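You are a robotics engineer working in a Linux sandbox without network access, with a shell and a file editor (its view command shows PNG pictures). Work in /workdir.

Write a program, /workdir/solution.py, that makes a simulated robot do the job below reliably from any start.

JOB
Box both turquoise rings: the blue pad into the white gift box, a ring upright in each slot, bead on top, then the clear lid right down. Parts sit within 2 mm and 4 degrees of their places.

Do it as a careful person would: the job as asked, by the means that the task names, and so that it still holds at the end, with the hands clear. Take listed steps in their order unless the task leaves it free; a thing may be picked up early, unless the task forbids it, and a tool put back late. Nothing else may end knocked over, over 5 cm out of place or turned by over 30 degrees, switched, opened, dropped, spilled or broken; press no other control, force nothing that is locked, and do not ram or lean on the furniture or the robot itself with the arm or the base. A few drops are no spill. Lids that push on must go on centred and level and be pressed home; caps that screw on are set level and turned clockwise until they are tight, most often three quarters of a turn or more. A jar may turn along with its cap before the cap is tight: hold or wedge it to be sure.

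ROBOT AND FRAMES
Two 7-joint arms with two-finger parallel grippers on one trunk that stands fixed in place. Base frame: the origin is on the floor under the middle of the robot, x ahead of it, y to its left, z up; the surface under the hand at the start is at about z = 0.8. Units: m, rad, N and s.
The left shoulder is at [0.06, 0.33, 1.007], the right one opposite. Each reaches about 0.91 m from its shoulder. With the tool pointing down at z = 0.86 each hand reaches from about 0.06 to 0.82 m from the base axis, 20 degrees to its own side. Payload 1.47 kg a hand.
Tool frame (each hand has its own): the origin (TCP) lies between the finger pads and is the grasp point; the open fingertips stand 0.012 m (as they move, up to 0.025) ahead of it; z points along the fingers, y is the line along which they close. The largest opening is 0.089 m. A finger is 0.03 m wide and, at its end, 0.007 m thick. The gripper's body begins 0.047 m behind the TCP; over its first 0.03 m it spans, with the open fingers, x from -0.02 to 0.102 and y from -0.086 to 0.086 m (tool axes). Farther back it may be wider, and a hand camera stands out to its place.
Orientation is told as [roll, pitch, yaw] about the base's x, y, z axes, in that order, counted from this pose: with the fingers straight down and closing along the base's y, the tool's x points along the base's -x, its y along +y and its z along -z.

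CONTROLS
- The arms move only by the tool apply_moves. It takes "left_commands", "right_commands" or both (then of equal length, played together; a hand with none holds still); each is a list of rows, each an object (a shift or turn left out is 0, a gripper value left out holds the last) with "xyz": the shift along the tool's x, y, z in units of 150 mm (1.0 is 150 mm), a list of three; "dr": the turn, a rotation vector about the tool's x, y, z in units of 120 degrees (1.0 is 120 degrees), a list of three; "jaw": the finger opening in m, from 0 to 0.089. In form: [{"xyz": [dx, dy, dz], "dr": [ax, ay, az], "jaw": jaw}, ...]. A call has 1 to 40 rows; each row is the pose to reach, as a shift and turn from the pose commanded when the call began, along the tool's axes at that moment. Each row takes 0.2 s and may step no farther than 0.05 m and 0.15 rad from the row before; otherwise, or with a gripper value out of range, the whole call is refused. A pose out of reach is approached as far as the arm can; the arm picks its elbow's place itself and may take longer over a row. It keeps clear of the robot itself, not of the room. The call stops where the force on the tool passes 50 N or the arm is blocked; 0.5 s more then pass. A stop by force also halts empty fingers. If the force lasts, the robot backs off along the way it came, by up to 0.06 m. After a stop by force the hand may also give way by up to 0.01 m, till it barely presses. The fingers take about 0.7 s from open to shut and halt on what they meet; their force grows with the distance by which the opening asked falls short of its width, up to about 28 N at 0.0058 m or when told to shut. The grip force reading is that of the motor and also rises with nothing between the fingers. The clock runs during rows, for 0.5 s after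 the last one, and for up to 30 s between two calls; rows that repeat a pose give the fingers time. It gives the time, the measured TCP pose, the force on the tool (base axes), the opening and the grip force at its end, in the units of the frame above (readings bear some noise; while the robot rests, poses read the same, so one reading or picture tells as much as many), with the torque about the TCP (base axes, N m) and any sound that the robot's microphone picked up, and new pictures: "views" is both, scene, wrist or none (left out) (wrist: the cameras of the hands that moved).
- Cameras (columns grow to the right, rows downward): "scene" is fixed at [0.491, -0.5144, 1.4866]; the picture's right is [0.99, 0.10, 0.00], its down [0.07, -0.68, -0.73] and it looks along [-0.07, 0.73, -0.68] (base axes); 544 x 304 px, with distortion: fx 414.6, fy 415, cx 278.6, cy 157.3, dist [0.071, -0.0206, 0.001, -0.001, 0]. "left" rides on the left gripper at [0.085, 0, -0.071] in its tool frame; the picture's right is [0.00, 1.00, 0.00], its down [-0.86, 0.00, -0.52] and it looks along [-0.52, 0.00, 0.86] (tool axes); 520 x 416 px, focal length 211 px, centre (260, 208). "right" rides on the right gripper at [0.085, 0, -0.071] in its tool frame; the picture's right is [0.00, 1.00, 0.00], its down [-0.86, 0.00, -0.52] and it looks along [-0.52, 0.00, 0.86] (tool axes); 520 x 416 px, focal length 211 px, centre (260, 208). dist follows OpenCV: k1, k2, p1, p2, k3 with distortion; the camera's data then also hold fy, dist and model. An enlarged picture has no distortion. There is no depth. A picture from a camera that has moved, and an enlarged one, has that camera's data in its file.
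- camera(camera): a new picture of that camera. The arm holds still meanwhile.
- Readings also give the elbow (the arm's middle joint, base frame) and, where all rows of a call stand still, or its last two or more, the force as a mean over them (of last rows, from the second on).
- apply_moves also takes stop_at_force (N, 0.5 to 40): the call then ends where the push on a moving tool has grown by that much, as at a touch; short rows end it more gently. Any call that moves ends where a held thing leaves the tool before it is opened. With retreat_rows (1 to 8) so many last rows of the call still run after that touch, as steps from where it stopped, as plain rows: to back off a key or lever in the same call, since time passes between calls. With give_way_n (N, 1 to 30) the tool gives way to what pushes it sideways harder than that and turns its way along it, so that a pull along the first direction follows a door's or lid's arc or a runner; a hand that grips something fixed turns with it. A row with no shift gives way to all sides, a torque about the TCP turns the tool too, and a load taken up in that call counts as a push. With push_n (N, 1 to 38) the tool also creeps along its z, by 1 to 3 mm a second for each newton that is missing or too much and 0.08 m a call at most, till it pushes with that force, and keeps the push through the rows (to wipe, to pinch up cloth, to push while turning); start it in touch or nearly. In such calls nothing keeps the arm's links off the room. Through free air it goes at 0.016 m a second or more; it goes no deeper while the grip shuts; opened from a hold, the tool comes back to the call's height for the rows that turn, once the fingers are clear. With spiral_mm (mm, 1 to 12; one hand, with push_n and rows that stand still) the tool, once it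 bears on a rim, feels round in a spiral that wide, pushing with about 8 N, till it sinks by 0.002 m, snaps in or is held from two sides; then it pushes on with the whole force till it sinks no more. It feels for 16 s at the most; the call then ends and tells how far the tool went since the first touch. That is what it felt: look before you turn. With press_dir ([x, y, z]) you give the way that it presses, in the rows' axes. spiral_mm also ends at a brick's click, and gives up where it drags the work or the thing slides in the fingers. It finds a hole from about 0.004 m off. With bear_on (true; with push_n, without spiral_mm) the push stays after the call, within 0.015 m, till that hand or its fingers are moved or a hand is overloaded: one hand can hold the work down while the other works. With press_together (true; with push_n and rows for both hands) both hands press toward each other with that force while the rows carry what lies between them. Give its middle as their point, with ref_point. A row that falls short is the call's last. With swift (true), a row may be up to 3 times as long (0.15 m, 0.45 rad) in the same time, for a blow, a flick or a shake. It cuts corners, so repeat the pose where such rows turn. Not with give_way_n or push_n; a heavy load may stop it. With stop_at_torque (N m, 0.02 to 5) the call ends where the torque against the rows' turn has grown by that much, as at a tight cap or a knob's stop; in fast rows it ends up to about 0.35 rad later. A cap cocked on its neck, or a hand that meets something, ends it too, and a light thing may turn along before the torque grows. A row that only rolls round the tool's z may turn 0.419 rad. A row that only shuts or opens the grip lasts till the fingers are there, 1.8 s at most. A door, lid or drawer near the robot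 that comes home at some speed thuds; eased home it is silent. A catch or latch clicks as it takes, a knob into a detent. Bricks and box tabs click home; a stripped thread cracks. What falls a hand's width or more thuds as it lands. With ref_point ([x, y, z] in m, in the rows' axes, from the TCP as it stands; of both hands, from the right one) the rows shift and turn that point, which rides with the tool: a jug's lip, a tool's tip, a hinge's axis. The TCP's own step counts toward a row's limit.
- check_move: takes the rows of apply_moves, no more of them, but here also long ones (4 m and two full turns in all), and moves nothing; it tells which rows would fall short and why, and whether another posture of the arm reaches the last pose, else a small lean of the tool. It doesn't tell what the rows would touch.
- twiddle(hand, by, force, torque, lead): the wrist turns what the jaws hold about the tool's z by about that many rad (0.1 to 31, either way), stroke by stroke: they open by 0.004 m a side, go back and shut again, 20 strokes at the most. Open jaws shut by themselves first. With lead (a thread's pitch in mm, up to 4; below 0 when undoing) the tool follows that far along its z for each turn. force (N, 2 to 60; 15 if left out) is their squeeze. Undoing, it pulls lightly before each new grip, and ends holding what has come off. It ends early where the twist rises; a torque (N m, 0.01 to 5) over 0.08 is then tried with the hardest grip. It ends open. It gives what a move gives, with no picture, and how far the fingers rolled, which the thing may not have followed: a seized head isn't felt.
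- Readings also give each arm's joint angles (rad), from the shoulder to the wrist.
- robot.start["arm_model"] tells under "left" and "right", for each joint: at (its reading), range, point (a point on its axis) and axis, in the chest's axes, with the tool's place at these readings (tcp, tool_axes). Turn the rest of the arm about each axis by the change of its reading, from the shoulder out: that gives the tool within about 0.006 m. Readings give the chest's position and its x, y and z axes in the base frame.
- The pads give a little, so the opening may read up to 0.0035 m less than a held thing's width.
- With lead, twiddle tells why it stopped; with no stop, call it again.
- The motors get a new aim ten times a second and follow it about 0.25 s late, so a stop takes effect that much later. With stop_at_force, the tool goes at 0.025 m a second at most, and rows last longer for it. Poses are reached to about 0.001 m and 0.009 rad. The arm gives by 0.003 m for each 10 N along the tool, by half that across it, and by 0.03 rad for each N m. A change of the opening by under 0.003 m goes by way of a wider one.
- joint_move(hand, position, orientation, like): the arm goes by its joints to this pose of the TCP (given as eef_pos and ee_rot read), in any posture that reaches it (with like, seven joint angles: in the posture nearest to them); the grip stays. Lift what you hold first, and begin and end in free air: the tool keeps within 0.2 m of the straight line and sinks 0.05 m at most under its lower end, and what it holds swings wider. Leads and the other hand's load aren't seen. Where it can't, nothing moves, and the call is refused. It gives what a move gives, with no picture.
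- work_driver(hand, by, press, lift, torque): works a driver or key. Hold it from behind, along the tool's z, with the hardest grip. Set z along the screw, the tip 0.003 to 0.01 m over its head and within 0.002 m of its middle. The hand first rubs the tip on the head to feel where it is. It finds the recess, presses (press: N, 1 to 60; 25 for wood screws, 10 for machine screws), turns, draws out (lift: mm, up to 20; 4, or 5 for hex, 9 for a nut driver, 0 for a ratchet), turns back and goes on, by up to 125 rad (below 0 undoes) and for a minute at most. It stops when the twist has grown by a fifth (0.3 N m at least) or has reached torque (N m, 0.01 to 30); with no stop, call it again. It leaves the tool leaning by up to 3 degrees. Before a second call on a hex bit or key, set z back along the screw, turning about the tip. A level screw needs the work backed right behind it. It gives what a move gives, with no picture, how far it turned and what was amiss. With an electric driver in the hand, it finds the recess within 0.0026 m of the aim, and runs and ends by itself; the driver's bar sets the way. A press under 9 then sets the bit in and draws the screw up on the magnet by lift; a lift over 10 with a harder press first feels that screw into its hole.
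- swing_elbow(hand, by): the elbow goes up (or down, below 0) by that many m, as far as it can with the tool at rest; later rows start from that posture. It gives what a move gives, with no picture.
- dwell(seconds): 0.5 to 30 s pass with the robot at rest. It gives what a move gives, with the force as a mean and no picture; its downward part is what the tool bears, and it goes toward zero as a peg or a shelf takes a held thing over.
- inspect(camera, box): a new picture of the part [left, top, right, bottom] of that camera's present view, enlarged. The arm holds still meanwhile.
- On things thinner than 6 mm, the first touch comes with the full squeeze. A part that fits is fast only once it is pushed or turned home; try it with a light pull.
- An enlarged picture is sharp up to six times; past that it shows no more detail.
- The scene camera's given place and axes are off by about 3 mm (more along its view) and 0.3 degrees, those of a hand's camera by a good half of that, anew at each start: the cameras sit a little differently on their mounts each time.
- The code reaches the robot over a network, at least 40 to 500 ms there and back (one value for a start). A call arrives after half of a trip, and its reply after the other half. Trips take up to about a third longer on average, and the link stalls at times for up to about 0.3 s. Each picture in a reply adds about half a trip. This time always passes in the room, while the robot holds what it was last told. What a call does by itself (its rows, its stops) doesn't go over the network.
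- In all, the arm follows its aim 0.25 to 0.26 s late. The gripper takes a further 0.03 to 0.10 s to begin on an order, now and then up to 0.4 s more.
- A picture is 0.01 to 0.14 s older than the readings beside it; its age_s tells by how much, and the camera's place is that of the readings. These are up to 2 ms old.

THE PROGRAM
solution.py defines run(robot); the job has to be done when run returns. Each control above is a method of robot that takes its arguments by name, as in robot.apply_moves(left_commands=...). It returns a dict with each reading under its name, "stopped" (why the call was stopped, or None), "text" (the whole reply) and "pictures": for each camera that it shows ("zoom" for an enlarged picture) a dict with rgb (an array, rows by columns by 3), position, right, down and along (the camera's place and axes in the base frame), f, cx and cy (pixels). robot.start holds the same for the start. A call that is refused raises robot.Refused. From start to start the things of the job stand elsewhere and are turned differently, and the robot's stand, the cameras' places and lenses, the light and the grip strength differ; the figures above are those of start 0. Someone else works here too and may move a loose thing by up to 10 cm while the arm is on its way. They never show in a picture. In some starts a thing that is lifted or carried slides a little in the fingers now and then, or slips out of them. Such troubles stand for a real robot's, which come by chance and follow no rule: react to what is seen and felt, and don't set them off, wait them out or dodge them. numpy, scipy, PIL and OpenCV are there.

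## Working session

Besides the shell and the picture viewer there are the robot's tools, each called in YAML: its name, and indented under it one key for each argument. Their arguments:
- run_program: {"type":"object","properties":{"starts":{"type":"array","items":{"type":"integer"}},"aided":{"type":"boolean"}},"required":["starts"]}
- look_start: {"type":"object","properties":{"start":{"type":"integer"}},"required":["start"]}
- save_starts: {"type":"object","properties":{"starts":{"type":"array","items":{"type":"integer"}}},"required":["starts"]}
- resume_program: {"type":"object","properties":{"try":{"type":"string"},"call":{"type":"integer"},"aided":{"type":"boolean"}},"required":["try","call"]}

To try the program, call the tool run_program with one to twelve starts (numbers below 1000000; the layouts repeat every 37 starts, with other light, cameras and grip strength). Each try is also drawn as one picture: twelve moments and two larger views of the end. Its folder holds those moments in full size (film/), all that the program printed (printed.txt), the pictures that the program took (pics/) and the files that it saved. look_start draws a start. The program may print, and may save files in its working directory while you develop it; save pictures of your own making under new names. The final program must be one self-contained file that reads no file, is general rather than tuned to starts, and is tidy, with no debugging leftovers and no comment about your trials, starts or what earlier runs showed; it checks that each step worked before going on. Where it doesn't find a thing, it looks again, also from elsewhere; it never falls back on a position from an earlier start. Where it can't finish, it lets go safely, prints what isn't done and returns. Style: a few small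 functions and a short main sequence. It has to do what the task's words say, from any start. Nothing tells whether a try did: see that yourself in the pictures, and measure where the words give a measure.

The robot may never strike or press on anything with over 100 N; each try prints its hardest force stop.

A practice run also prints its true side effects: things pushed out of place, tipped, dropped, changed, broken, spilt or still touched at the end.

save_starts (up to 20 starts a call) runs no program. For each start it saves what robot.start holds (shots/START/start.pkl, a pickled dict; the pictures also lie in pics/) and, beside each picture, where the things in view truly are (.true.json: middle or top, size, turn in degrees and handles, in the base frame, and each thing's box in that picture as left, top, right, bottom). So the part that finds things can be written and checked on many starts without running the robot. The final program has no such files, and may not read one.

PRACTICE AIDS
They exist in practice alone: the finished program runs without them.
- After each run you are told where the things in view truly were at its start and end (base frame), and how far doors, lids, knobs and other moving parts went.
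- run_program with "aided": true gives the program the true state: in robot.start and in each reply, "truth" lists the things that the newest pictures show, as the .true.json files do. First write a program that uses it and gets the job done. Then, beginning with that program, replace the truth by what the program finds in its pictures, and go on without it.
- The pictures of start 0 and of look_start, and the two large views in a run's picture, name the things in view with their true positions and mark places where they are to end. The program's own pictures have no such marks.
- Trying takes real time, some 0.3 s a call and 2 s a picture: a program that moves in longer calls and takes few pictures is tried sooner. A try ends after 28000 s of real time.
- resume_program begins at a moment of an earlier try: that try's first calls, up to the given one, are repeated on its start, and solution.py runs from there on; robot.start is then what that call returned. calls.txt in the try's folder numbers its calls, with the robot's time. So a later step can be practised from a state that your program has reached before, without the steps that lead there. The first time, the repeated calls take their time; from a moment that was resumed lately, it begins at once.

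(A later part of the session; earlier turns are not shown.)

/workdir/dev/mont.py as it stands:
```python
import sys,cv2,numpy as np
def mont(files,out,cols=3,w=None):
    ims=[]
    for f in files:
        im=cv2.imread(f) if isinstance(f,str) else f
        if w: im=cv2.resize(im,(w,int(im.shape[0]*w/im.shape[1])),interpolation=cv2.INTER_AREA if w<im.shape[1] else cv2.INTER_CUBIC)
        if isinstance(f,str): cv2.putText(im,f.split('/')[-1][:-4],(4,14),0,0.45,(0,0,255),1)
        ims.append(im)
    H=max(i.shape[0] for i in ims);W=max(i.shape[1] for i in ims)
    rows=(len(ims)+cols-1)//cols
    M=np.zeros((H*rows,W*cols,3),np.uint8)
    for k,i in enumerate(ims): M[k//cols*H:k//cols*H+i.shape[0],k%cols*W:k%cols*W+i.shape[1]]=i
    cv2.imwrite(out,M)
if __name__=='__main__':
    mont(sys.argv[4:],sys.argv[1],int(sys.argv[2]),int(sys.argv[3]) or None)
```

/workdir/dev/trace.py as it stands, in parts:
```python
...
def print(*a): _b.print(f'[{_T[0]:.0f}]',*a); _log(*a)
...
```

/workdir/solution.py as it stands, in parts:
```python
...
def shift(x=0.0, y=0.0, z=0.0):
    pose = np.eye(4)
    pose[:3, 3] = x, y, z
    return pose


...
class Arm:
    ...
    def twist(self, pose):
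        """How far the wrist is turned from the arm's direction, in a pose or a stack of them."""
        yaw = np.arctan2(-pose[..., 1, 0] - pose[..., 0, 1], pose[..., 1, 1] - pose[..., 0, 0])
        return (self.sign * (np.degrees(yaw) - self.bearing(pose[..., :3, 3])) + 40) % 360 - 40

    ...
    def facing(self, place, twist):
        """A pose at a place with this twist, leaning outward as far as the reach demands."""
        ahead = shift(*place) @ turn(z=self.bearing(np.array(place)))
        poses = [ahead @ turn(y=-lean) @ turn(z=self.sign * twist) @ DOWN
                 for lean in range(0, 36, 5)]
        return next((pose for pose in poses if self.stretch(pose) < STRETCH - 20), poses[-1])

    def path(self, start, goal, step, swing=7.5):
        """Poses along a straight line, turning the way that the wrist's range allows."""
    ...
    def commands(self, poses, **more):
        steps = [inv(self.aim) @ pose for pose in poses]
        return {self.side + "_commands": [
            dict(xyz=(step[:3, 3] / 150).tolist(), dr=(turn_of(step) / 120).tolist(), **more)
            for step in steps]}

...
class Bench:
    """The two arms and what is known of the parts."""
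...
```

run_program:
  starts: [145,146,147,148,149,150,151,152,153,154,155,157]

```text
start 145: the program ran to its end; ended at 651 s after 387 calls; force stops 0; side effects: none; picture: runs/034_start145/film.png
truly, at the start (base frame, m): gift box middle [0.567, -0.025, 0.809], turned -166.0 degrees; slotted pad middle [0.56, 0.075, 0.81], turned -172.0 degrees; turquoise ring middle [0.425, -0.047, 0.813], turned 16.0 degrees; turquoise ring middle [0.476, -0.038, 0.813], turned 61.0 degrees; clear lid middle [0.589, -0.131, 0.817], turned 139.0 degrees; ring holder middle [0.47, 0.033, 0.809], turned -90.0 degrees; lamp shade middle [0.617, -0.443, 1.149], turned to 0.0 degrees (shut -40.0, open 40.0); drying cloth middle [0.551, 0.303, 0.801]; side nippers middle [0.476, -0.344, 0.806], turned 92.0 degrees; side nippers handle middle [0.514, -0.349, 0.806], turned to 25.0 degrees (shut 25.0, open 0.0); round-nose pliers handle middle [0.674, -0.35, 0.806], turned to 18.3 degrees (shut 18.0, open 0.0); round-nose pliers middle [0.704, -0.324, 0.805], turned -32.0 degrees; crimping pliers middle [0.548, -0.538, 0.805], turned 10.0 degrees; flat-nose pliers middle [0.689, -0.432, 0.805], turned -6.0 degrees
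truly, at the end (base frame, m): gift box middle [0.569, -0.026, 0.809], turned -167.0 degrees; slotted pad middle [0.569, -0.026, 0.814], turned 103.0 degrees; turquoise ring middle [0.579, -0.024, 0.826], turned 103.0 degrees; turquoise ring middle [0.559, -0.029, 0.826], turned 103.0 degrees; clear lid middle [0.569, -0.026, 0.829], turned 103.0 degrees; side nippers middle [0.476, -0.344, 0.806], turned 92.0 degrees; side nippers handle middle [0.514, -0.349, 0.806], turned to 25.0 degrees (shut 25.0, open 0.0); lamp shade middle [0.617, -0.443, 1.149], turned to 0.0 degrees (shut -40.0, open 40.0); drying cloth middle [0.551, 0.303, 0.801]; ring holder middle [0.47, 0.033, 0.809], turned -90.0 degrees; crimping pliers middle [0.548, -0.538, 0.805], turned 10.0 degrees; round-nose pliers handle middle [0.674, -0.35, 0.806], turned to 18.3 degrees (shut 18.0, open 0.0); crimping pliers handle middle [0.546, -0.568, 0.805], turned to 15.8 degrees (shut 16.0, open 0.0); round-nose pliers middle [0.704, -0.324, 0.805], turned -32.0 degrees; flat-nose pliers middle [0.689, -0.432, 0.805], turned -6.0 degrees; flat-nose pliers handle middle [0.676, -0.463, 0.806], turned to 13.4 degrees (shut 13.0, open 0.0)
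truly, parts that move: lamp shade turns from -40 (shut) to 40 (open) degrees: 0 at the start, 0 to 0 on the way, 0 at the end; side nippers handle turns from 25 (shut) to 0 (open) degrees: 25 at the start, 25 to 25 on the way, 25 at the end; round-nose pliers handle turns from 18 (shut) to 0 (open) degrees: 18.3 at the start, 18.3 to 18.3 on the way, 18.3 at the end; flat-nose pliers handle turns from 13 (shut) to 0 (open) degrees: 13.4 at the start, 13.4 to 13.4 on the way, 13.4 at the end; upper lamp arm turns from -25 (shut) to 30 (open) degrees: -0.1 at the start, -0.1 to -0.1 on the way, -0.1 at the end; crimping pliers handle turns from 16 (shut) to 0 (open) degrees: 15.8 at the start, 15.8 to 15.8 on the way, 15.8 at the end
Trouble: the pad has slipped out of the fingers
Both rings are boxed.

start 146: the program ran to its end; ended at 550 s after 336 calls; force stops 0; side effects: none; picture: runs/034_start146/film.png
truly, at the start (base frame, m): gift box middle [0.665, -0.079, 0.809], turned -83.0 degrees; slotted pad middle [0.503, 0.102, 0.81], turned -125.0 degrees; turquoise ring middle [0.444, 0.022, 0.813], turned -14.0 degrees; turquoise ring middle [0.649, 0.039, 0.813], turned -15.0 degrees; clear lid middle [0.653, -0.183, 0.817], turned -56.0 degrees; ring holder middle [0.52, -0.017, 0.809], turned -90.0 degrees; drying cloth middle [0.601, 0.253, 0.801]
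truly, at the end (base frame, m): gift box middle [0.66, -0.075, 0.809], turned -83.0 degrees; slotted pad middle [0.661, -0.075, 0.814], turned -83.0 degrees; turquoise ring middle [0.671, -0.074, 0.826], turned -83.0 degrees; turquoise ring middle [0.65, -0.076, 0.826], turned -83.0 degrees; clear lid middle [0.661, -0.075, 0.829], turned -83.0 degrees; side nippers middle [0.526, -0.394, 0.806], turned 92.0 degrees; side nippers handle middle [0.564, -0.399, 0.806], turned to 25.0 degrees (shut 25.0, open 0.0); drying cloth middle [0.601, 0.253, 0.801]; lamp shade middle [0.667, -0.493, 1.149], turned to 0.0 degrees (shut -40.0, open 40.0); ring holder middle [0.52, -0.017, 0.809], turned -90.0 degrees; crimping pliers middle [0.598, -0.588, 0.805], turned 10.0 degrees; round-nose pliers handle middle [0.724, -0.4, 0.806], turned to 18.3 degrees (shut 18.0, open 0.0)
truly, parts that move: side nippers handle turns from 25 (shut) to 0 (open) degrees: 25 at the start, 25 to 25 on the way, 25 at the end; round-nose pliers handle turns from 18 (shut) to 0 (open) degrees: 18.3 at the start, 18.3 to 18.3 on the way, 18.3 at the end; lamp shade turns from -40 (shut) to 40 (open) degrees: 0 at the start, 0 to 0 on the way, 0 at the end
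Both rings are boxed.

start 147: the program ran to its end; ended at 399 s after 255 calls; force stops 0; side effects: none; picture: runs/034_start147/film.png
truly, at the start (base frame, m): gift box middle [0.657, 0.086, 0.809], turned 75.0 degrees; slotted pad middle [0.633, 0.165, 0.81], turned 171.0 degrees; turquoise ring middle [0.56, -0.049, 0.813], turned -64.0 degrees; turquoise ring middle [0.524, -0.021, 0.813], turned 155.0 degrees; clear lid middle [0.707, -0.006, 0.817], turned 14.0 degrees; ring holder middle [0.52, 0.083, 0.809], turned -90.0 degrees; side nippers middle [0.526, -0.294, 0.806], turned 92.0 degrees; side nippers handle middle [0.564, -0.299, 0.806], turned to 25.0 degrees (shut 25.0, open 0.0); lamp shade middle [0.667, -0.393, 1.149], turned to 0.0 degrees (shut -40.0, open 40.0)
truly, at the end (base frame, m): gift box middle [0.657, 0.086, 0.809], turned 75.0 degrees; slotted pad middle [0.657, 0.086, 0.814], turned 75.0 degrees; turquoise ring middle [0.667, 0.083, 0.826], turned -105.0 degrees; turquoise ring middle [0.647, 0.088, 0.826], turned -105.0 degrees; clear lid middle [0.658, 0.086, 0.829], turned 75.0 degrees; side nippers middle [0.526, -0.294, 0.806], turned 92.0 degrees; side nippers handle middle [0.564, -0.299, 0.806], turned to 25.0 degrees (shut 25.0, open 0.0); lamp shade middle [0.667, -0.393, 1.149], turned to 0.0 degrees (shut -40.0, open 40.0); drying cloth middle [0.601, 0.353, 0.801]; ring holder middle [0.52, 0.083, 0.809], turned -90.0 degrees; crimping pliers middle [0.598, -0.488, 0.805], turned 10.0 degrees; crimping pliers handle middle [0.596, -0.518, 0.805], turned to 15.8 degrees (shut 16.0, open 0.0); round-nose pliers handle middle [0.724, -0.3, 0.806], turned to 18.3 degrees (shut 18.0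, open 0.0); flat-nose pliers middle [0.739, -0.382, 0.805], turned -6.0 degrees
truly, parts that move: side nippers handle turns from 25 (shut) to 0 (open) degrees: 25 at the start, 25 to 25 on the way, 25 at the end; lamp shade turns from -40 (shut) to 40 (open) degrees: 0 at the start, 0 to 0 on the way, 0 at the end; round-nose pliers handle turns from 18 (shut) to 0 (open) degrees: 18.3 at the start, 18.3 to 18.3 on the way, 18.3 at the end; crimping pliers handle turns from 16 (shut) to 0 (open) degrees: 15.8 at the start, 15.8 to 15.8 on the way, 15.8 at the end; flat-nose pliers handle turns from 13 (shut) to 0 (open) degrees: 13.4 at the start, 13.4 to 13.4 on the way, 13.4 at the end
Both rings are boxed.

start 148: the program ran to its end; ended at 398 s after 245 calls; force stops 0; side effects: none; picture: runs/034_start148/film.png
truly, at the start (base frame, m): gift box middle [0.605, 0.083, 0.809], turned 157.0 degrees; slotted pad middle [0.649, 0.195, 0.81], turned 29.0 degrees; turquoise ring middle [0.509, -0.081, 0.813], turned 36.0 degrees; turquoise ring middle [0.481, 0.007, 0.813], turned -51.0 degrees; clear lid middle [0.648, -0.022, 0.817], turned 7.0 degrees; ring holder middle [0.47, 0.083, 0.809], turned -90.0 degrees; side nippers middle [0.476, -0.294, 0.806], turned 92.0 degrees; side nippers handle middle [0.514, -0.299, 0.806], turned to 25.0 degrees (shut 25.0, open 0.0); lamp shade middle [0.617, -0.393, 1.149], turned to 0.0 degrees (shut -40.0, open 40.0); drying cloth middle [0.551, 0.353, 0.801]
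truly, at the end (base frame, m): gift box middle [0.605, 0.083, 0.809], turned 157.0 degrees; slotted pad middle [0.605, 0.083, 0.814], turned 67.0 degrees; turquoise ring middle [0.615, 0.079, 0.826], turned 67.0 degrees; turquoise ring middle [0.595, 0.088, 0.826], turned -113.0 degrees; clear lid middle [0.605, 0.083, 0.829], turned -23.0 degrees; side nippers middle [0.476, -0.294, 0.806], turned 92.0 degrees; side nippers handle middle [0.514, -0.299, 0.806], turned to 25.0 degrees (shut 25.0, open 0.0); lamp shade middle [0.617, -0.393, 1.149], turned to 0.0 degrees (shut -40.0, open 40.0); drying cloth middle [0.551, 0.353, 0.801]; ring holder middle [0.47, 0.083, 0.809], turned -90.0 degrees; crimping pliers middle [0.548, -0.488, 0.805], turned 10.0 degrees; crimping pliers handle middle [0.546, -0.518, 0.805], turned to 15.8 degrees (shut 16.0, open 0.0); round-nose pliers handle middle [0.674, -0.3, 0.806], turned to 18.3 degrees (shut 18.0, open 0.0); flat-nose pliers middle [0.689, -0.382, 0.805], turned -6.0 degrees; flat-nose pliers handle middle [0.676, -0.413, 0.806], turned to 13.4 degrees (shut 13.0, open 0.0); round-nose pliers middle [0.704, -0.274, 0.805], turned -32.0 degrees
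truly, parts that move: side nippers handle turns from 25 (shut) to 0 (open) degrees: 25 at the start, 25 to 25 on the way, 25 at the end; lamp shade turns from -40 (shut) to 40 (open) degrees: 0 at the start, 0 to 0 on the way, 0 at the end; round-nose pliers handle turns from 18 (shut) to 0 (open) degrees: 18.3 at the start, 18.3 to 18.3 on the way, 18.3 at the end; crimping pliers handle turns from 16 (shut) to 0 (open) degrees: 15.8 at the start, 15.8 to 15.8 on the way, 15.8 at the end; flat-nose pliers handle turns from 13 (shut) to 0 (open) degrees: 13.4 at the start, 13.4 to 13.4 on the way, 13.4 at the end
Both rings are boxed.

start 149: the program ran to its end; ended at 470 s after 247 calls; force stops 0; side effects: none; picture: runs/034_start149/film.png
truly, at the start (base frame, m): gift box middle [0.617, 0.17, 0.809], turned 133.0 degrees; slotted pad middle [0.456, 0.195, 0.81], turned -93.0 degrees; turquoise ring middle [0.4, 0.018, 0.813], turned 169.0 degrees; turquoise ring middle [0.592, 0.041, 0.813], turned 1.0 degrees; clear lid middle [0.494, -0.029, 0.817], turned -55.0 degrees; drying cloth middle [0.551, 0.353, 0.801]; ring holder middle [0.47, 0.083, 0.809], turned -90.0 degrees; lamp shade middle [0.617, -0.393, 1.149], turned to 0.0 degrees (shut -40.0, open 40.0); side nippers middle [0.476, -0.294, 0.806], turned 92.0 degrees; side nippers handle middle [0.514, -0.299, 0.806], turned to 25.0 degrees (shut 25.0, open 0.0)
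truly, at the end (base frame, m): gift box middle [0.618, 0.167, 0.809], turned 133.0 degrees; slotted pad middle [0.618, 0.167, 0.814], turned -137.0 degrees; turquoise ring middle [0.612, 0.175, 0.826], turned -137.0 degrees; turquoise ring middle [0.626, 0.16, 0.826], turned 43.0 degrees; clear lid middle [0.618, 0.167, 0.829], turned -47.0 degrees; side nippers middle [0.476, -0.294, 0.806], turned 92.0 degrees; side nippers handle middle [0.514, -0.299, 0.806], turned to 25.0 degrees (shut 25.0, open 0.0); lamp shade middle [0.617, -0.393, 1.149], turned to 0.0 degrees (shut -40.0, open 40.0); drying cloth middle [0.551, 0.353, 0.801]; ring holder middle [0.47, 0.083, 0.809], turned -90.0 degrees; crimping pliers middle [0.548, -0.488, 0.805], turned 10.0 degrees; crimping pliers handle middle [0.546, -0.518, 0.805], turned to 15.8 degrees (shut 16.0, open 0.0); round-nose pliers handle middle [0.674, -0.3, 0.806], turned to 18.3 degrees (shut 18.0, open 0.0); flat-nose pliers middle [0.689, -0.382, 0.805], turned -6.0 degrees; flat-nose pliers handle middle [0.676, -0.413, 0.806], turned to 13.4 degrees (shut 13.0, open 0.0); round-nose pliers middle [0.704, -0.274, 0.805], turned -32.0 degrees
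truly, parts that move: lamp shade turns from -40 (shut) to 40 (open) degrees: 0 at the start, 0 to 0 on the way, 0 at the end; side nippers handle turns from 25 (shut) to 0 (open) degrees: 25 at the start, 25 to 25 on the way, 25 at the end; round-nose pliers handle turns from 18 (shut) to 0 (open) degrees: 18.3 at the start, 18.3 to 18.3 on the way, 18.3 at the end; crimping pliers handle turns from 16 (shut) to 0 (open) degrees: 15.8 at the start, 15.8 to 15.8 on the way, 15.8 at the end; flat-nose pliers handle turns from 13 (shut) to 0 (open) degrees: 13.4 at the start, 13.4 to 13.4 on the way, 13.4 at the end
Both rings are boxed.

start 150: the program ran to its end; ended at 354 s after 235 calls; force stops 0; side effects: none; picture: runs/034_start150/film.png
truly, at the start (base frame, m): gift box middle [0.609, -0.031, 0.809], turned 61.0 degrees; slotted pad middle [0.53, 0.074, 0.81], turned -101.0 degrees; turquoise ring middle [0.433, -0.117, 0.813], turned 62.0 degrees; turquoise ring middle [0.47, -0.057, 0.813], turned 18.0 degrees; clear lid middle [0.533, -0.144, 0.817], turned -166.0 degrees; drying cloth middle [0.551, 0.253, 0.801]; ring holder middle [0.47, -0.017, 0.809], turned -90.0 degrees; side nippers middle [0.476, -0.394, 0.806], turned 92.0 degrees; side nippers handle middle [0.514, -0.399, 0.806], turned to 25.0 degrees (shut 25.0, open 0.0); round-nose pliers middle [0.704, -0.374, 0.805], turned -32.0 degrees; round-nose pliers handle middle [0.674, -0.4, 0.806], turned to 18.3 degrees (shut 18.0, open 0.0)
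truly, at the end (base frame, m): gift box middle [0.61, -0.031, 0.809], turned 60.0 degrees; slotted pad middle [0.61, -0.031, 0.814], turned -120.0 degrees; turquoise ring middle [0.619, -0.036, 0.826], turned 60.0 degrees; turquoise ring middle [0.601, -0.026, 0.826], turned 60.0 degrees; clear lid middle [0.61, -0.031, 0.829], turned 151.0 degrees; side nippers middle [0.476, -0.394, 0.806], turned 92.0 degrees; side nippers handle middle [0.514, -0.399, 0.806], turned to 25.0 degrees (shut 25.0, open 0.0); drying cloth middle [0.551, 0.253, 0.801]; ring holder middle [0.47, -0.017, 0.809], turned -90.0 degrees; round-nose pliers handle middle [0.674, -0.4, 0.806], turned to 18.3 degrees (shut 18.0, open 0.0); round-nose pliers middle [0.704, -0.374, 0.805], turned -32.0 degrees; flat-nose pliers middle [0.689, -0.482, 0.805], turned -6.0 degrees; crimping pliers handle middle [0.546, -0.618, 0.805], turned to 15.8 degrees (shut 16.0, open 0.0)
truly, parts that move: side nippers handle turns from 25 (shut) to 0 (open) degrees: 25 at the start, 25 to 25 on the way, 25 at the end; round-nose pliers handle turns from 18 (shut) to 0 (open) degrees: 18.3 at the start, 18.3 to 18.3 on the way, 18.3 at the end; crimping pliers handle turns from 16 (shut) to 0 (open) degrees: 15.8 at the start, 15.8 to 15.8 on the way, 15.8 at the end
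Both rings are boxed.

start 151: the program ran to its end; ended at 343 s after 210 calls; force stops 0; side effects: none; picture: runs/034_start151/film.png
truly, at the start (base frame, m): gift box middle [0.567, -0.106, 0.809], turned 166.0 degrees; slotted pad middle [0.57, 0.019, 0.81], turned 88.0 degrees; turquoise ring middle [0.432, -0.249, 0.813], turned 167.0 degrees; turquoise ring middle [0.505, -0.146, 0.813], turned 138.0 degrees; clear lid middle [0.52, -0.257, 0.817], turned -95.0 degrees; ring holder middle [0.47, -0.067, 0.809], turned -90.0 degrees; lamp shade middle [0.617, -0.543, 1.149], turned to 0.0 degrees (shut -40.0, open 40.0); drying cloth middle [0.551, 0.203, 0.801]; side nippers middle [0.476, -0.444, 0.806], turned 92.0 degrees; side nippers handle middle [0.514, -0.449, 0.806], turned to 25.0 degrees (shut 25.0, open 0.0)
truly, at the end (base frame, m): gift box middle [0.568, -0.105, 0.809], turned 165.0 degrees; slotted pad middle [0.568, -0.105, 0.814], turned 75.0 degrees; turquoise ring middle [0.558, -0.102, 0.826], turned 75.0 degrees; turquoise ring middle [0.578, -0.107, 0.826], turned 75.0 degrees; clear lid middle [0.567, -0.106, 0.829], turned -105.0 degrees; side nippers middle [0.476, -0.444, 0.806], turned 92.0 degrees; side nippers handle middle [0.514, -0.449, 0.806], turned to 25.0 degrees (shut 25.0, open 0.0); drying cloth middle [0.551, 0.203, 0.801]; ring holder middle [0.47, -0.067, 0.809], turned -90.0 degrees; lamp shade middle [0.617, -0.543, 1.149], turned to 0.0 degrees (shut -40.0, open 40.0); round-nose pliers handle middle [0.674, -0.45, 0.806], turned to 18.3 degrees (shut 18.0, open 0.0); round-nose pliers middle [0.704, -0.424, 0.805], turned -32.0 degrees
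truly, parts that move: lamp shade turns from -40 (shut) to 40 (open) degrees: 0 at the start, 0 to 0 on the way, 0 at the end; side nippers handle turns from 25 (shut) to 0 (open) degrees: 25 at the start, 25 to 25 on the way, 25 at the end; round-nose pliers handle turns from 18 (shut) to 0 (open) degrees: 18.3 at the start, 18.3 to 18.3 on the way, 18.3 at the end
Both rings are boxed.

start 152: the program ran to its end; ended at 363 s after 232 calls; force stops 0; side effects: none; picture: runs/034_start152/film.png
truly, at the start (base frame, m): gift box middle [0.586, -0.13, 0.809], turned -3.0 degrees; slotted pad middle [0.668, -0.01, 0.81], turned -120.0 degrees; turquoise ring middle [0.451, 0.063, 0.813], turned -49.0 degrees; turquoise ring middle [0.545, -0.027, 0.82], turned -97.0 degrees; clear lid middle [0.465, -0.104, 0.817], turned -131.0 degrees; side nippers middle [0.476, -0.394, 0.806], turned 92.0 degrees; side nippers handle middle [0.514, -0.399, 0.806], turned to 25.0 degrees (shut 25.0, open 0.0); ring holder middle [0.525, -0.024, 0.809], turned -97.0 degrees; round-nose pliers handle middle [0.674, -0.4, 0.806], turned to 18.3 degrees (shut 18.0, open 0.0); round-nose pliers middle [0.704, -0.374, 0.805], turned -32.0 degrees; flat-nose pliers middle [0.689, -0.482, 0.805], turned -6.0 degrees; drying cloth middle [0.551, 0.253, 0.801]; crimping pliers middle [0.548, -0.588, 0.805], turned 10.0 degrees; flat-nose pliers handle middle [0.676, -0.513, 0.806], turned to 13.4 degrees (shut 13.0, open 0.0); silver wire spool middle [0.811, -0.272, 0.828], turned -90.0 degrees; silver wire spool middle [0.811, -0.322, 0.828], turned -90.0 degrees
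truly, at the end (base frame, m): gift box middle [0.587, -0.129, 0.809], turned -3.0 degrees; slotted pad middle [0.587, -0.129, 0.814], turned -93.0 degrees; turquoise ring middle [0.577, -0.128, 0.826], turned -93.0 degrees; turquoise ring middle [0.598, -0.13, 0.826], turned -93.0 degrees; clear lid middle [0.587, -0.128, 0.829], turned 177.0 degrees; side nippers middle [0.476, -0.394, 0.806], turned 92.0 degrees; side nippers handle middle [0.514, -0.399, 0.806], turned to 25.0 degrees (shut 25.0, open 0.0); drying cloth middle [0.551, 0.253, 0.801]; ring holder middle [0.524, -0.024, 0.809], turned -97.0 degrees; round-nose pliers handle middle [0.674, -0.4, 0.806], turned to 18.3 degrees (shut 18.0, open 0.0); round-nose pliers middle [0.704, -0.374, 0.805], turned -32.0 degrees; flat-nose pliers middle [0.689, -0.482, 0.805], turned -6.0 degrees; crimping pliers handle middle [0.546, -0.618, 0.805], turned to 15.8 degrees (shut 16.0, open 0.0)
truly, parts that move: side nippers handle turns from 25 (shut) to 0 (open) degrees: 25 at the start, 25 to 25 on the way, 25 at the end; round-nose pliers handle turns from 18 (shut) to 0 (open) degrees: 18.3 at the start, 18.3 to 18.3 on the way, 18.3 at the end; flat-nose pliers handle turns from 13 (shut) to 0 (open) degrees: 13.4 at the start, 13.4 to 13.4 on the way, 13.4 at the end; crimping pliers handle turns from 16 (shut) to 0 (open) degrees: 15.8 at the start, 15.8 to 15.8 on the way, 15.8 at the end
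Both rings are boxed.

start 153: the program ran to its end; ended at 1228 s after 654 calls; force stops 0; side effects: none; picture: runs/034_start153/film.png
truly, at the start (base frame, m): gift box middle [0.667, 0.033, 0.809], turned 179.0 degrees; slotted pad middle [0.452, 0.058, 0.81], turned 99.0 degrees; turquoise ring middle [0.416, -0.106, 0.813], turned -130.0 degrees; turquoise ring middle [0.513, -0.006, 0.813], turned 175.0 degrees; clear lid middle [0.449, -0.176, 0.817], turned 169.0 degrees; lamp shade middle [0.617, -0.493, 1.149], turned to 0.0 degrees (shut -40.0, open 40.0); side nippers middle [0.476, -0.394, 0.806], turned 92.0 degrees; side nippers handle middle [0.514, -0.399, 0.806], turned to 25.0 degrees (shut 25.0, open 0.0); ring holder middle [0.496, -0.027, 0.809], turned -100.0 degrees; drying cloth middle [0.551, 0.253, 0.801]; round-nose pliers handle middle [0.674, -0.4, 0.806], turned to 18.3 degrees (shut 18.0, open 0.0); round-nose pliers middle [0.704, -0.374, 0.805], turned -32.0 degrees
truly, at the end (base frame, m): gift box middle [0.667, 0.033, 0.809], turned 177.0 degrees; slotted pad middle [0.666, 0.033, 0.814], turned -3.0 degrees; turquoise ring middle [0.667, 0.043, 0.826], turned 177.0 degrees; turquoise ring middle [0.665, 0.022, 0.826], turned -4.0 degrees; clear lid middle [0.667, 0.033, 0.829], turned -3.0 degrees; side nippers middle [0.476, -0.394, 0.806], turned 92.0 degrees; side nippers handle middle [0.514, -0.399, 0.806], turned to 25.0 degrees (shut 25.0, open 0.0); drying cloth middle [0.551, 0.253, 0.801]; ring holder middle [0.495, -0.026, 0.809], turned -102.0 degrees; round-nose pliers handle middle [0.674, -0.4, 0.806], turned to 18.3 degrees (shut 18.0, open 0.0); round-nose pliers middle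 [0.704, -0.374, 0.805], turned -32.0 degrees; flat-nose pliers middle [0.689, -0.482, 0.805], turned -6.0 degrees; crimping pliers handle middle [0.546, -0.618, 0.805], turned to 15.8 degrees (shut 16.0, open 0.0)
truly, parts that move: lamp shade turns from -40 (shut) to 40 (open) degrees: 0 at the start, 0 to 0 on the way, 0 at the end; side nippers handle turns from 25 (shut) to 0 (open) degrees: 25 at the start, 25 to 25 on the way, 25 at the end; round-nose pliers handle turns from 18 (shut) to 0 (open) degrees: 18.3 at the start, 18.3 to 18.3 on the way, 18.3 at the end; flat-nose pliers handle turns from 13 (shut) to 0 (open) degrees: 13.4 at the start, 13.4 to 13.4 on the way, 13.4 at the end; crimping pliers handle turns from 16 (shut) to 0 (open) degrees: 15.8 at the start, 15.8 to 15.8 on the way, 15.8 at the end
Trouble: the first ring has slipped
Trouble: the first ring has slipped out of the fingers
Trouble: the first ring would not go into its place
Trouble: the first ring has slipped out of the fingers
Trouble: the lid has slipped out of the fingers
Both rings are boxed.

start 154: the program ran to its end; ended at 490 s after 268 calls; force stops 0; side effects: none; picture: runs/034_start154/film.png
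truly, at the start (base frame, m): gift box middle [0.695, 0.063, 0.809], turned -24.0 degrees; slotted pad middle [0.591, 0.129, 0.81], turned -13.0 degrees; turquoise ring middle [0.51, -0.098, 0.813], turned -24.0 degrees; turquoise ring middle [0.585, -0.034, 0.813], turned -78.0 degrees; clear lid middle [0.696, -0.083, 0.817], turned 175.0 degrees; ring holder middle [0.52, 0.033, 0.809], turned -90.0 degrees; drying cloth middle [0.601, 0.303, 0.801]; side nippers middle [0.526, -0.344, 0.806], turned 92.0 degrees; lamp shade middle [0.667, -0.443, 1.149], turned to 0.0 degrees (shut -40.0, open 40.0); side nippers handle middle [0.564, -0.349, 0.806], turned to 25.0 degrees (shut 25.0, open 0.0)
truly, at the end (base frame, m): gift box middle [0.696, 0.063, 0.809], turned -24.0 degrees; slotted pad middle [0.696, 0.063, 0.814], turned 156.0 degrees; turquoise ring middle [0.692, 0.054, 0.826], turned -25.0 degrees; turquoise ring middle [0.7, 0.073, 0.826], turned -24.0 degrees; clear lid middle [0.696, 0.063, 0.829], turned 156.0 degrees; side nippers middle [0.526, -0.344, 0.806], turned 92.0 degrees; side nippers handle middle [0.564, -0.349, 0.806], turned to 25.0 degrees (shut 25.0, open 0.0); drying cloth middle [0.601, 0.303, 0.801]; lamp shade middle [0.667, -0.443, 1.149], turned to 0.0 degrees (shut -40.0, open 40.0); ring holder middle [0.52, 0.033, 0.809], turned -90.0 degrees; crimping pliers middle [0.598, -0.538, 0.805], turned 10.0 degrees; crimping pliers handle middle [0.596, -0.568, 0.805], turned to 15.8 degrees (shut 16.0, open 0.0); round-nose pliers handle middle [0.724, -0.35, 0.806], turned to 18.3 degrees (shut 18.0, open 0.0)
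truly, parts that move: lamp shade turns from -40 (shut) to 40 (open) degrees: 0 at the start, 0 to 0 on the way, 0 at the end; side nippers handle turns from 25 (shut) to 0 (open) degrees: 25 at the start, 25 to 25 on the way, 25 at the end; round-nose pliers handle turns from 18 (shut) to 0 (open) degrees: 18.3 at the start, 18.3 to 18.3 on the way, 18.3 at the end; crimping pliers handle turns from 16 (shut) to 0 (open) degrees: 15.8 at the start, 15.8 to 15.8 on the way, 15.8 at the end
Both rings are boxed.

start 155: the program ran to its end; ended at 415 s after 276 calls; force stops 0; side effects: none; picture: runs/034_start155/film.png
truly, at the start (base frame, m): gift box middle [0.612, 0.043, 0.809], turned 78.0 degrees; slotted pad middle [0.488, 0.0, 0.81], turned -112.0 degrees; turquoise ring middle [0.416, -0.017, 0.813], turned 129.0 degrees; turquoise ring middle [0.583, -0.034, 0.813], turned 26.0 degrees; clear lid middle [0.564, -0.165, 0.817], turned 143.0 degrees; ring holder middle [0.47, -0.067, 0.809], turned -90.0 degrees; drying cloth middle [0.551, 0.203, 0.801]; side nippers middle [0.476, -0.444, 0.806], turned 92.0 degrees
truly, at the end (base frame, m): gift box middle [0.615, 0.041, 0.809], turned 77.0 degrees; slotted pad middle [0.615, 0.041, 0.814], turned -103.0 degrees; turquoise ring middle [0.605, 0.044, 0.826], turned 77.0 degrees; turquoise ring middle [0.625, 0.04, 0.826], turned 77.0 degrees; clear lid middle [0.615, 0.041, 0.829], turned 167.0 degrees; side nippers middle [0.476, -0.444, 0.806], turned 92.0 degrees; side nippers handle middle [0.514, -0.449, 0.806], turned to 25.0 degrees (shut 25.0, open 0.0); drying cloth middle [0.551, 0.203, 0.801]; ring holder middle [0.47, -0.067, 0.809], turned -90.0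 degrees; round-nose pliers handle middle [0.674, -0.45, 0.806], turned to 18.3 degrees (shut 18.0, open 0.0); round-nose pliers middle [0.704, -0.424, 0.805], turned -32.0 degrees
truly, parts that move: side nippers handle turns from 25 (shut) to 0 (open) degrees: 25 at the start, 25 to 25 on the way, 25 at the end; round-nose pliers handle turns from 18 (shut) to 0 (open) degrees: 18.3 at the start, 18.3 to 18.3 on the way, 18.3 at the end
Both rings are boxed.

start 157: the program ran to its end; ended at 1506 s after 1581 calls; force stops 0; side effects: none; picture: runs/034_start157/film.png
truly, at the start (base frame, m): gift box middle [0.584, -0.171, 0.809], turned -68.0 degrees; slotted pad middle [0.655, -0.012, 0.81], turned 12.0 degrees; turquoise ring middle [0.424, -0.16, 0.804], turned -4.0 degrees; turquoise ring middle [0.495, -0.093, 0.82], turned -109.0 degrees; clear lid middle [0.543, -0.281, 0.817], turned 112.0 degrees; lamp shade middle [0.617, -0.593, 1.149], turned to 0.0 degrees (shut -40.0, open 40.0); side nippers middle [0.477, -0.494, 0.806], turned 92.0 degrees; drying cloth middle [0.551, 0.153, 0.801]; ring holder middle [0.475, -0.086, 0.809], turned -109.0 degrees; side nippers handle middle [0.514, -0.499, 0.806], turned to 25.0 degrees (shut 25.0, open 0.0); round-nose pliers handle middle [0.674, -0.499, 0.806], turned to 18.3 degrees (shut 18.0, open 0.0); round-nose pliers middle [0.704, -0.474, 0.805], turned -32.0 degrees; flat-nose pliers middle [0.689, -0.582, 0.805], turned -6.0 degrees; crimping pliers middle [0.548, -0.688, 0.805], turned 10.0 degrees; upper lamp arm middle [0.669, -0.717, 1.232], turned to -0.1 degrees (shut -25.0, open 30.0); flat-nose pliers handle middle [0.676, -0.613, 0.806], turned to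 13.4 degrees (shut 13.0, open 0.0)
truly, at the end (base frame, m): gift box middle [0.585, -0.174, 0.809], turned -67.0 degrees; slotted pad middle [0.584, -0.174, 0.814], turned -68.0 degrees; turquoise ring middle [0.575, -0.178, 0.826], turned -68.0 degrees; turquoise ring middle [0.594, -0.17, 0.826], turned -67.0 degrees; clear lid middle [0.584, -0.173, 0.829], turned 113.0 degrees; side nippers middle [0.477, -0.494, 0.806], turned 92.0 degrees; ring holder middle [0.472, -0.085, 0.809], turned -109.0 degrees; drying cloth middle [0.551, 0.153, 0.801]; side nippers handle middle [0.514, -0.499, 0.806], turned to 25.0 degrees (shut 25.0, open 0.0); lamp shade middle [0.617, -0.593, 1.149], turned to 0.0 degrees (shut -40.0, open 40.0); round-nose pliers handle middle [0.674, -0.499, 0.806], turned to 18.3 degrees (shut 18.0, open 0.0); round-nose pliers middle [0.704, -0.474, 0.805], turned -32.0 degrees
truly, parts that move: lamp shade turns from -40 (shut) to 40 (open) degrees: 0 at the start, 0 to 0 on the way, 0 at the end; side nippers handle turns from 25 (shut) to 0 (open) degrees: 25 at the start, 25 to 25 on the way, 25 at the end; round-nose pliers handle turns from 18 (shut) to 0 (open) degrees: 18.3 at the start, 18.3 to 18.3 on the way, 18.3 at the end; upper lamp arm turns from -25 (shut) to 30 (open) degrees: -0.1 at the start, -0.1 to -0.1 on the way, -0.1 at the end; flat-nose pliers handle turns from 13 (shut) to 0 (open) degrees: 13.4 at the start, 13.4 to 13.4 on the way, 13.4 at the end
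Both rings are boxed.
```

```bash
cd /workdir; awk '{print $4}' runs/034_start157/calls.txt | sort | uniq -c; awk '{k=$4; if(k==p){n++} else {if(n>12)print t0, t, p, n; n=1; t0=$2; p=k}; t=$2}' runs/034_start157/calls.txt; f=""; for s in 145 146 147 148 149 150 151 152 153 154 155 157; do f="$f $(ls runs/034_start$s/pics/*zoom*.png | sort -V | tail -1)"; done; python3 dev/mont.py view/a.png 4 330 $f
```

```text
    425 apply_moves
      6 camera
    719 check_move
    129 inspect
    302 swing_elbow
18.0 37.2 inspect 15
222.9 234.0 check_move 54
752.9 901.8 check_move 400
919.1 941.5 apply_moves 15
1007.6 1014.8 check_move 29
1110.5 1116.7 check_move 29
1158.6 1183.4 apply_moves 13
1223.3 1237.1 check_move 60
1392.9 1412.8 check_move 107
```

View /workdir/view/a.png

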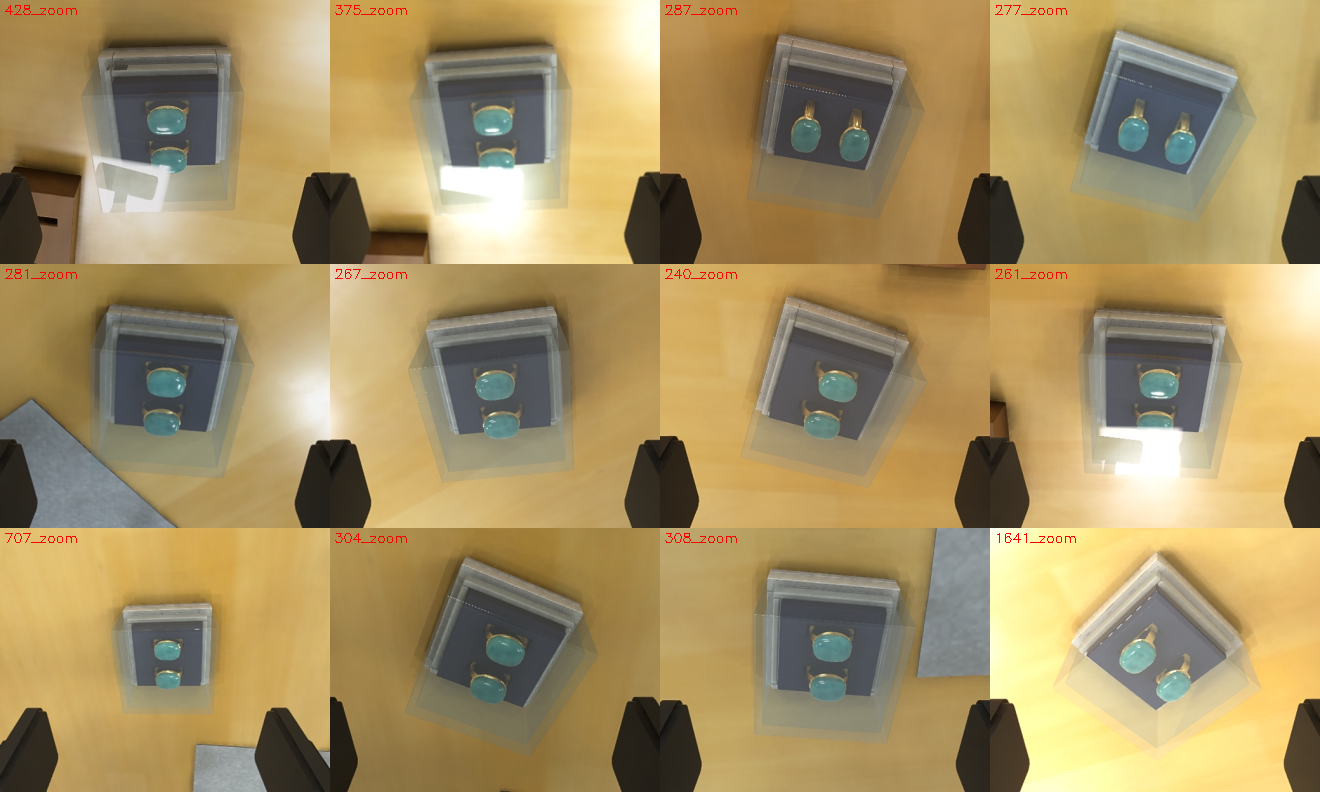

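View /workdir/runs/034_start157/film.png

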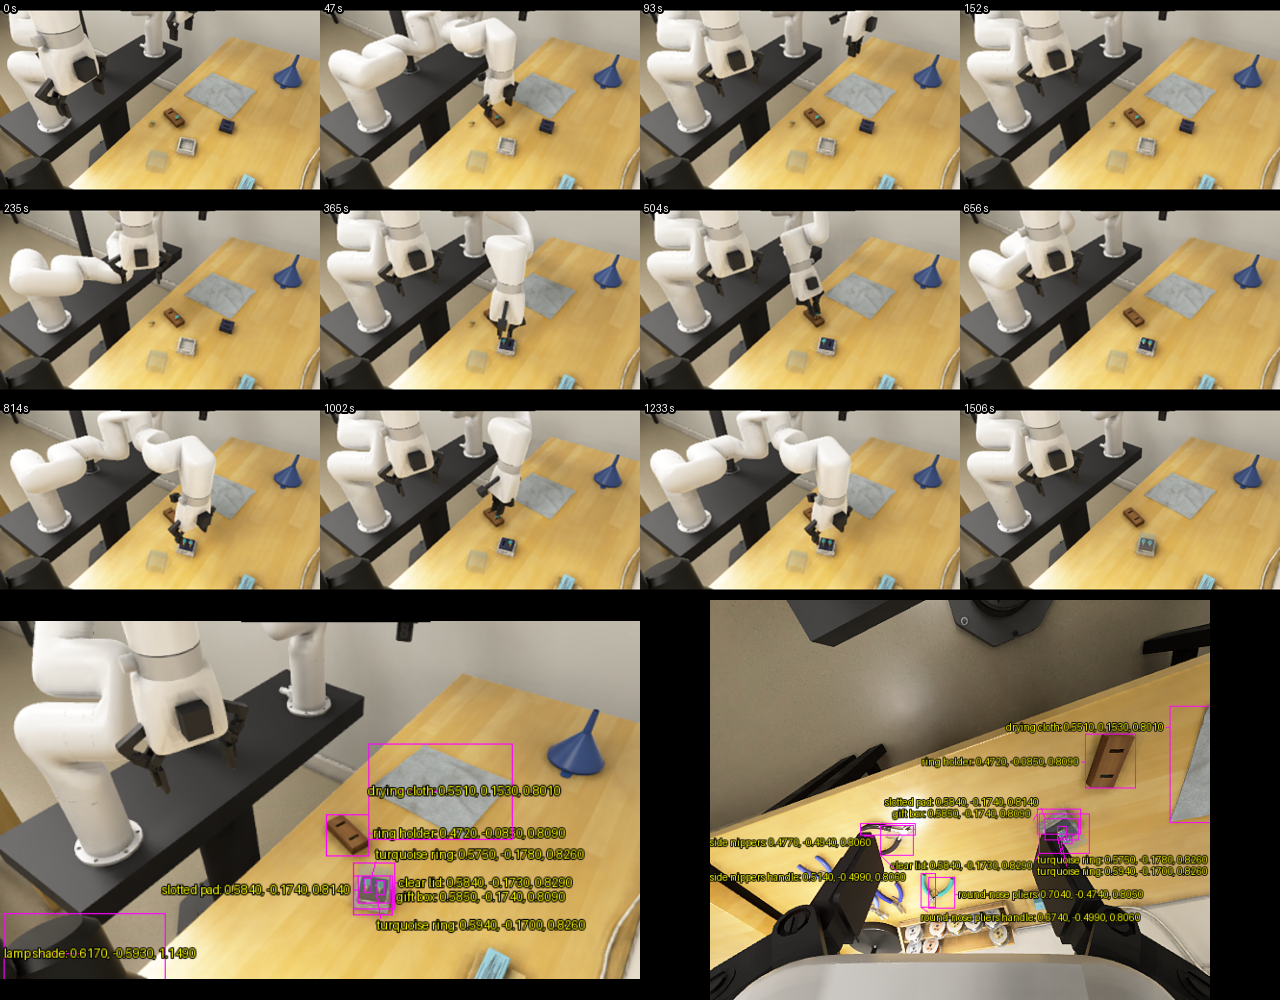

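```bash
cd /workdir; awk '{k=$4; if(k==p){n++} else {if(p=="check_move")printf "%s(%s s)x%d ", c0, t0, n; n=1; t0=$2; c0=$1; p=k}}' runs/034_start157/calls.txt; echo; ls -d runs/*_start{9,46,83,120} 2>/dev/null | tr '\n' ' '; for d in runs/02[5-9]*_start9 runs/02[5-9]*_start46 runs/029_start120; do [ -f $d/calls.txt ] && echo $d $(grep -c check_move $d/calls.txt); done; for d in runs/03[1-4]_*; do n=$(grep -c check_move $d/calls.txt); [ $n -gt 15 ] && echo $d $n; done
```

```text
185(222.9 s)x54 242(239.2 s)x1 288(314.3 s)x12 303(322.9 s)x1 349(397.8 s)x1 430(537.9 s)x6 439(544.6 s)x1 503(649.1 s)x11 517(657.4 s)x3 587(752.9 s)x400 990(908.8 s)x1 1052(1007.6 s)x29 1141(1110.5 s)x29 1173(1122.7 s)x1 1235(1223.3 s)x60 1298(1243.1 s)x1 1415(1392.9 s)x107 1525(1418.4 s)x1 
runs/007_start9 runs/012_start9 runs/014_start9 runs/015_start9 runs/029_start120 runs/029_start120 8
runs/034_start157 719
```

```bash
cd /workdir; cp solution.py dev/final_034.py; cat src/*.py > solution.py; cat >> solution.py <<'E'

def run(robot):
    for side in('left','right'):
        if side not in robot.start.get('pictures',{}): robot.start.setdefault('pictures',{})[side]=robot.camera(camera=side)['pictures'][side]
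    b=Bench(robot); arm=b.arms[0]; s=robot.start
    print(s['right_eef_pos'],s['right_ee_rot'],s['right_joint angles'],s['right_elbow'],arm.twist(arm.pose))
    print([j['range'] for j in s['arm_model']['right']['joints']] if 'arm_model' in s and 'joints' in s['arm_model']['right'] else list(s))
    for g in (shift(z=10)@arm.aim, arm.facing((655,-12,860),100), arm.facing((584,-171,860),100), arm.rest):
        rows=arm.path(arm.aim,g,300,60); print(len(rows),robot.check_move(**arm.commands(rows))['text'][:420])
    r=robot.swing_elbow(hand='right',by=0.3); print(r['right_joint angles'],r['right_elbow'],r['text'][:150])
E
sed -n 150,186p runs/034_start157/calls.txt | awk '{printf "%s:%s ", $1,$4}'
```

```text
150:apply_moves 151:swing_elbow 152:apply_moves 153:swing_elbow 154:inspect 155:swing_elbow 156:apply_moves 157:swing_elbow 158:apply_moves 159:swing_elbow 160:apply_moves 161:swing_elbow 162:apply_moves 163:swing_elbow 164:inspect 165:swing_elbow 166:apply_moves 167:swing_elbow 168:apply_moves 169:swing_elbow 170:apply_moves 171:swing_elbow 172:apply_moves 173:swing_elbow 174:inspect 175:swing_elbow 176:apply_moves 177:swing_elbow 178:apply_moves 179:swing_elbow 180:apply_moves 181:swing_elbow 182:apply_moves 183:swing_elbow 184:inspect 185:check_move 186:check_move 
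```

resume_program:
  try: "034_start157"
  call: 184

```text
start 157: the program ran to its end; ended at 221 s after 7 calls; force stops 0; side effects: none; picture: runs/035_start157/film.png
truly, at the start (base frame, m): gift box middle [0.584, -0.171, 0.809], turned -68.0 degrees; slotted pad middle [0.655, -0.012, 0.81], turned 12.0 degrees; turquoise ring middle [0.424, -0.16, 0.804], turned -4.0 degrees; turquoise ring middle [0.495, -0.093, 0.82], turned -109.0 degrees; clear lid middle [0.543, -0.281, 0.817], turned 112.0 degrees; lamp shade middle [0.617, -0.593, 1.149], turned to 0.0 degrees (shut -40.0, open 40.0); side nippers middle [0.477, -0.494, 0.806], turned 92.0 degrees; drying cloth middle [0.551, 0.153, 0.801]; ring holder middle [0.475, -0.086, 0.809], turned -109.0 degrees; side nippers handle middle [0.514, -0.499, 0.806], turned to 25.0 degrees (shut 25.0, open 0.0); round-nose pliers handle middle [0.674, -0.499, 0.806], turned to 18.3 degrees (shut 18.0, open 0.0); round-nose pliers middle [0.704, -0.474, 0.805], turned -32.0 degrees; flat-nose pliers middle [0.689, -0.582, 0.805], turned -6.0 degrees; crimping pliers middle [0.548, -0.688, 0.805], turned 10.0 degrees; upper lamp arm middle [0.669, -0.717, 1.232], turned to -0.1 degrees (shut -25.0, open 30.0); flat-nose pliers handle middle [0.676, -0.613, 0.806], turned to 13.4 degrees (shut 13.0, open 0.0)
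truly, at the end (base frame, m): gift box middle [0.584, -0.171, 0.809], turned -68.0 degrees; slotted pad middle [0.655, -0.012, 0.81], turned 12.0 degrees; turquoise ring middle [0.424, -0.16, 0.804], turned -4.0 degrees; turquoise ring middle [0.495, -0.093, 0.82], turned -109.0 degrees; clear lid middle [0.543, -0.281, 0.817], turned 112.0 degrees; ring holder middle [0.475, -0.086, 0.809], turned -109.0 degrees; drying cloth middle [0.551, 0.153, 0.801]; side nippers middle [0.477, -0.494, 0.806], turned 92.0 degrees; side nippers handle middle [0.514, -0.499, 0.806], turned to 25.0 degrees (shut 25.0, open 0.0); buffing block middle [0.796, -0.214, 0.824]; round-nose pliers middle [0.704, -0.474, 0.805], turned -32.0 degrees; wooden block middle [0.806, -0.224, 0.808], turned -86.0 degrees; lamp shade middle [0.617, -0.593, 1.149], turned to 0.0 degrees (shut -40.0, open 40.0); round-nose pliers handle middle [0.674, -0.499, 0.806], turned to 18.3 degrees (shut 18.0, open 0.0)
truly, parts that move: lamp shade turns from -40 (shut) to 40 (open) degrees: 0 at the start, 0 to 0 on the way, 0 at the end; side nippers handle turns from 25 (shut) to 0 (open) degrees: 25 at the start, 25 to 25 on the way, 25 at the end; round-nose pliers handle turns from 18 (shut) to 0 (open) degrees: 18.3 at the start, 18.3 to 18.3 on the way, 18.3 at the end; upper lamp arm turns from -25 (shut) to 30 (open) degrees: -0.1 at the start, -0.1 to -0.1 on the way, -0.1 at the end; flat-nose pliers handle turns from 13 (shut) to 0 (open) degrees: 13.4 at the start, 13.4 to 13.4 on the way, 13.4 at the end
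[0.4338, -0.2004, 1.037] [0.0, 0.0, -0.771] [-2.145, -1.864, 0.442, 1.95, 1.443, 2.717, 3.063] [0.2381, -0.0961, 0.9679] 63.31064364011043
['stopped', 'text', 't', 'left_eef_pos', 'left_ee_rot', 'left_force', 'left_ft_torque', 'left_opening', 'left_gripper_force', 'left_joint angles', 'left_elbow', 'right_eef_pos', 'right_ee_rot', 'right_force', 'right_ft_torque', 'right_opening', 'right_gripper_force', 'right_joint angles', 'right_elbow', 'chest position', 'chest axes', '6.03 times; it has an f, cx and cy of its own', 'pictures', 'arm_model']
1 every row is in reach
2 right hand would fall short: row 1, 2 (row 1: joint 7 at its end (1 is at the shoulder); short by 0.17 m and 0.262 rad; another posture of the arm reaches the last pose)
1 right hand would fall short: row 1 (row 1: joint 7 at its end (1 is at the shoulder); short by 0.234 m and 0.681 rad; another posture of the arm reaches the last pose)
1 every row is in reach
[-2.145, -1.864, 0.442, 1.95, 1.443, 2.717, 3.063] [0.2381, -0.0961, 0.9679] t: 221.2
left_eef_pos: [0.3593, 0.3008, 1.0504]
left_ee_rot: [0.0, 0.0, 0.351]
left_force: [0.7, -0.7, 0.2]
left_ft_torque: [0.0, 0.0, 0.02]
left_open
```

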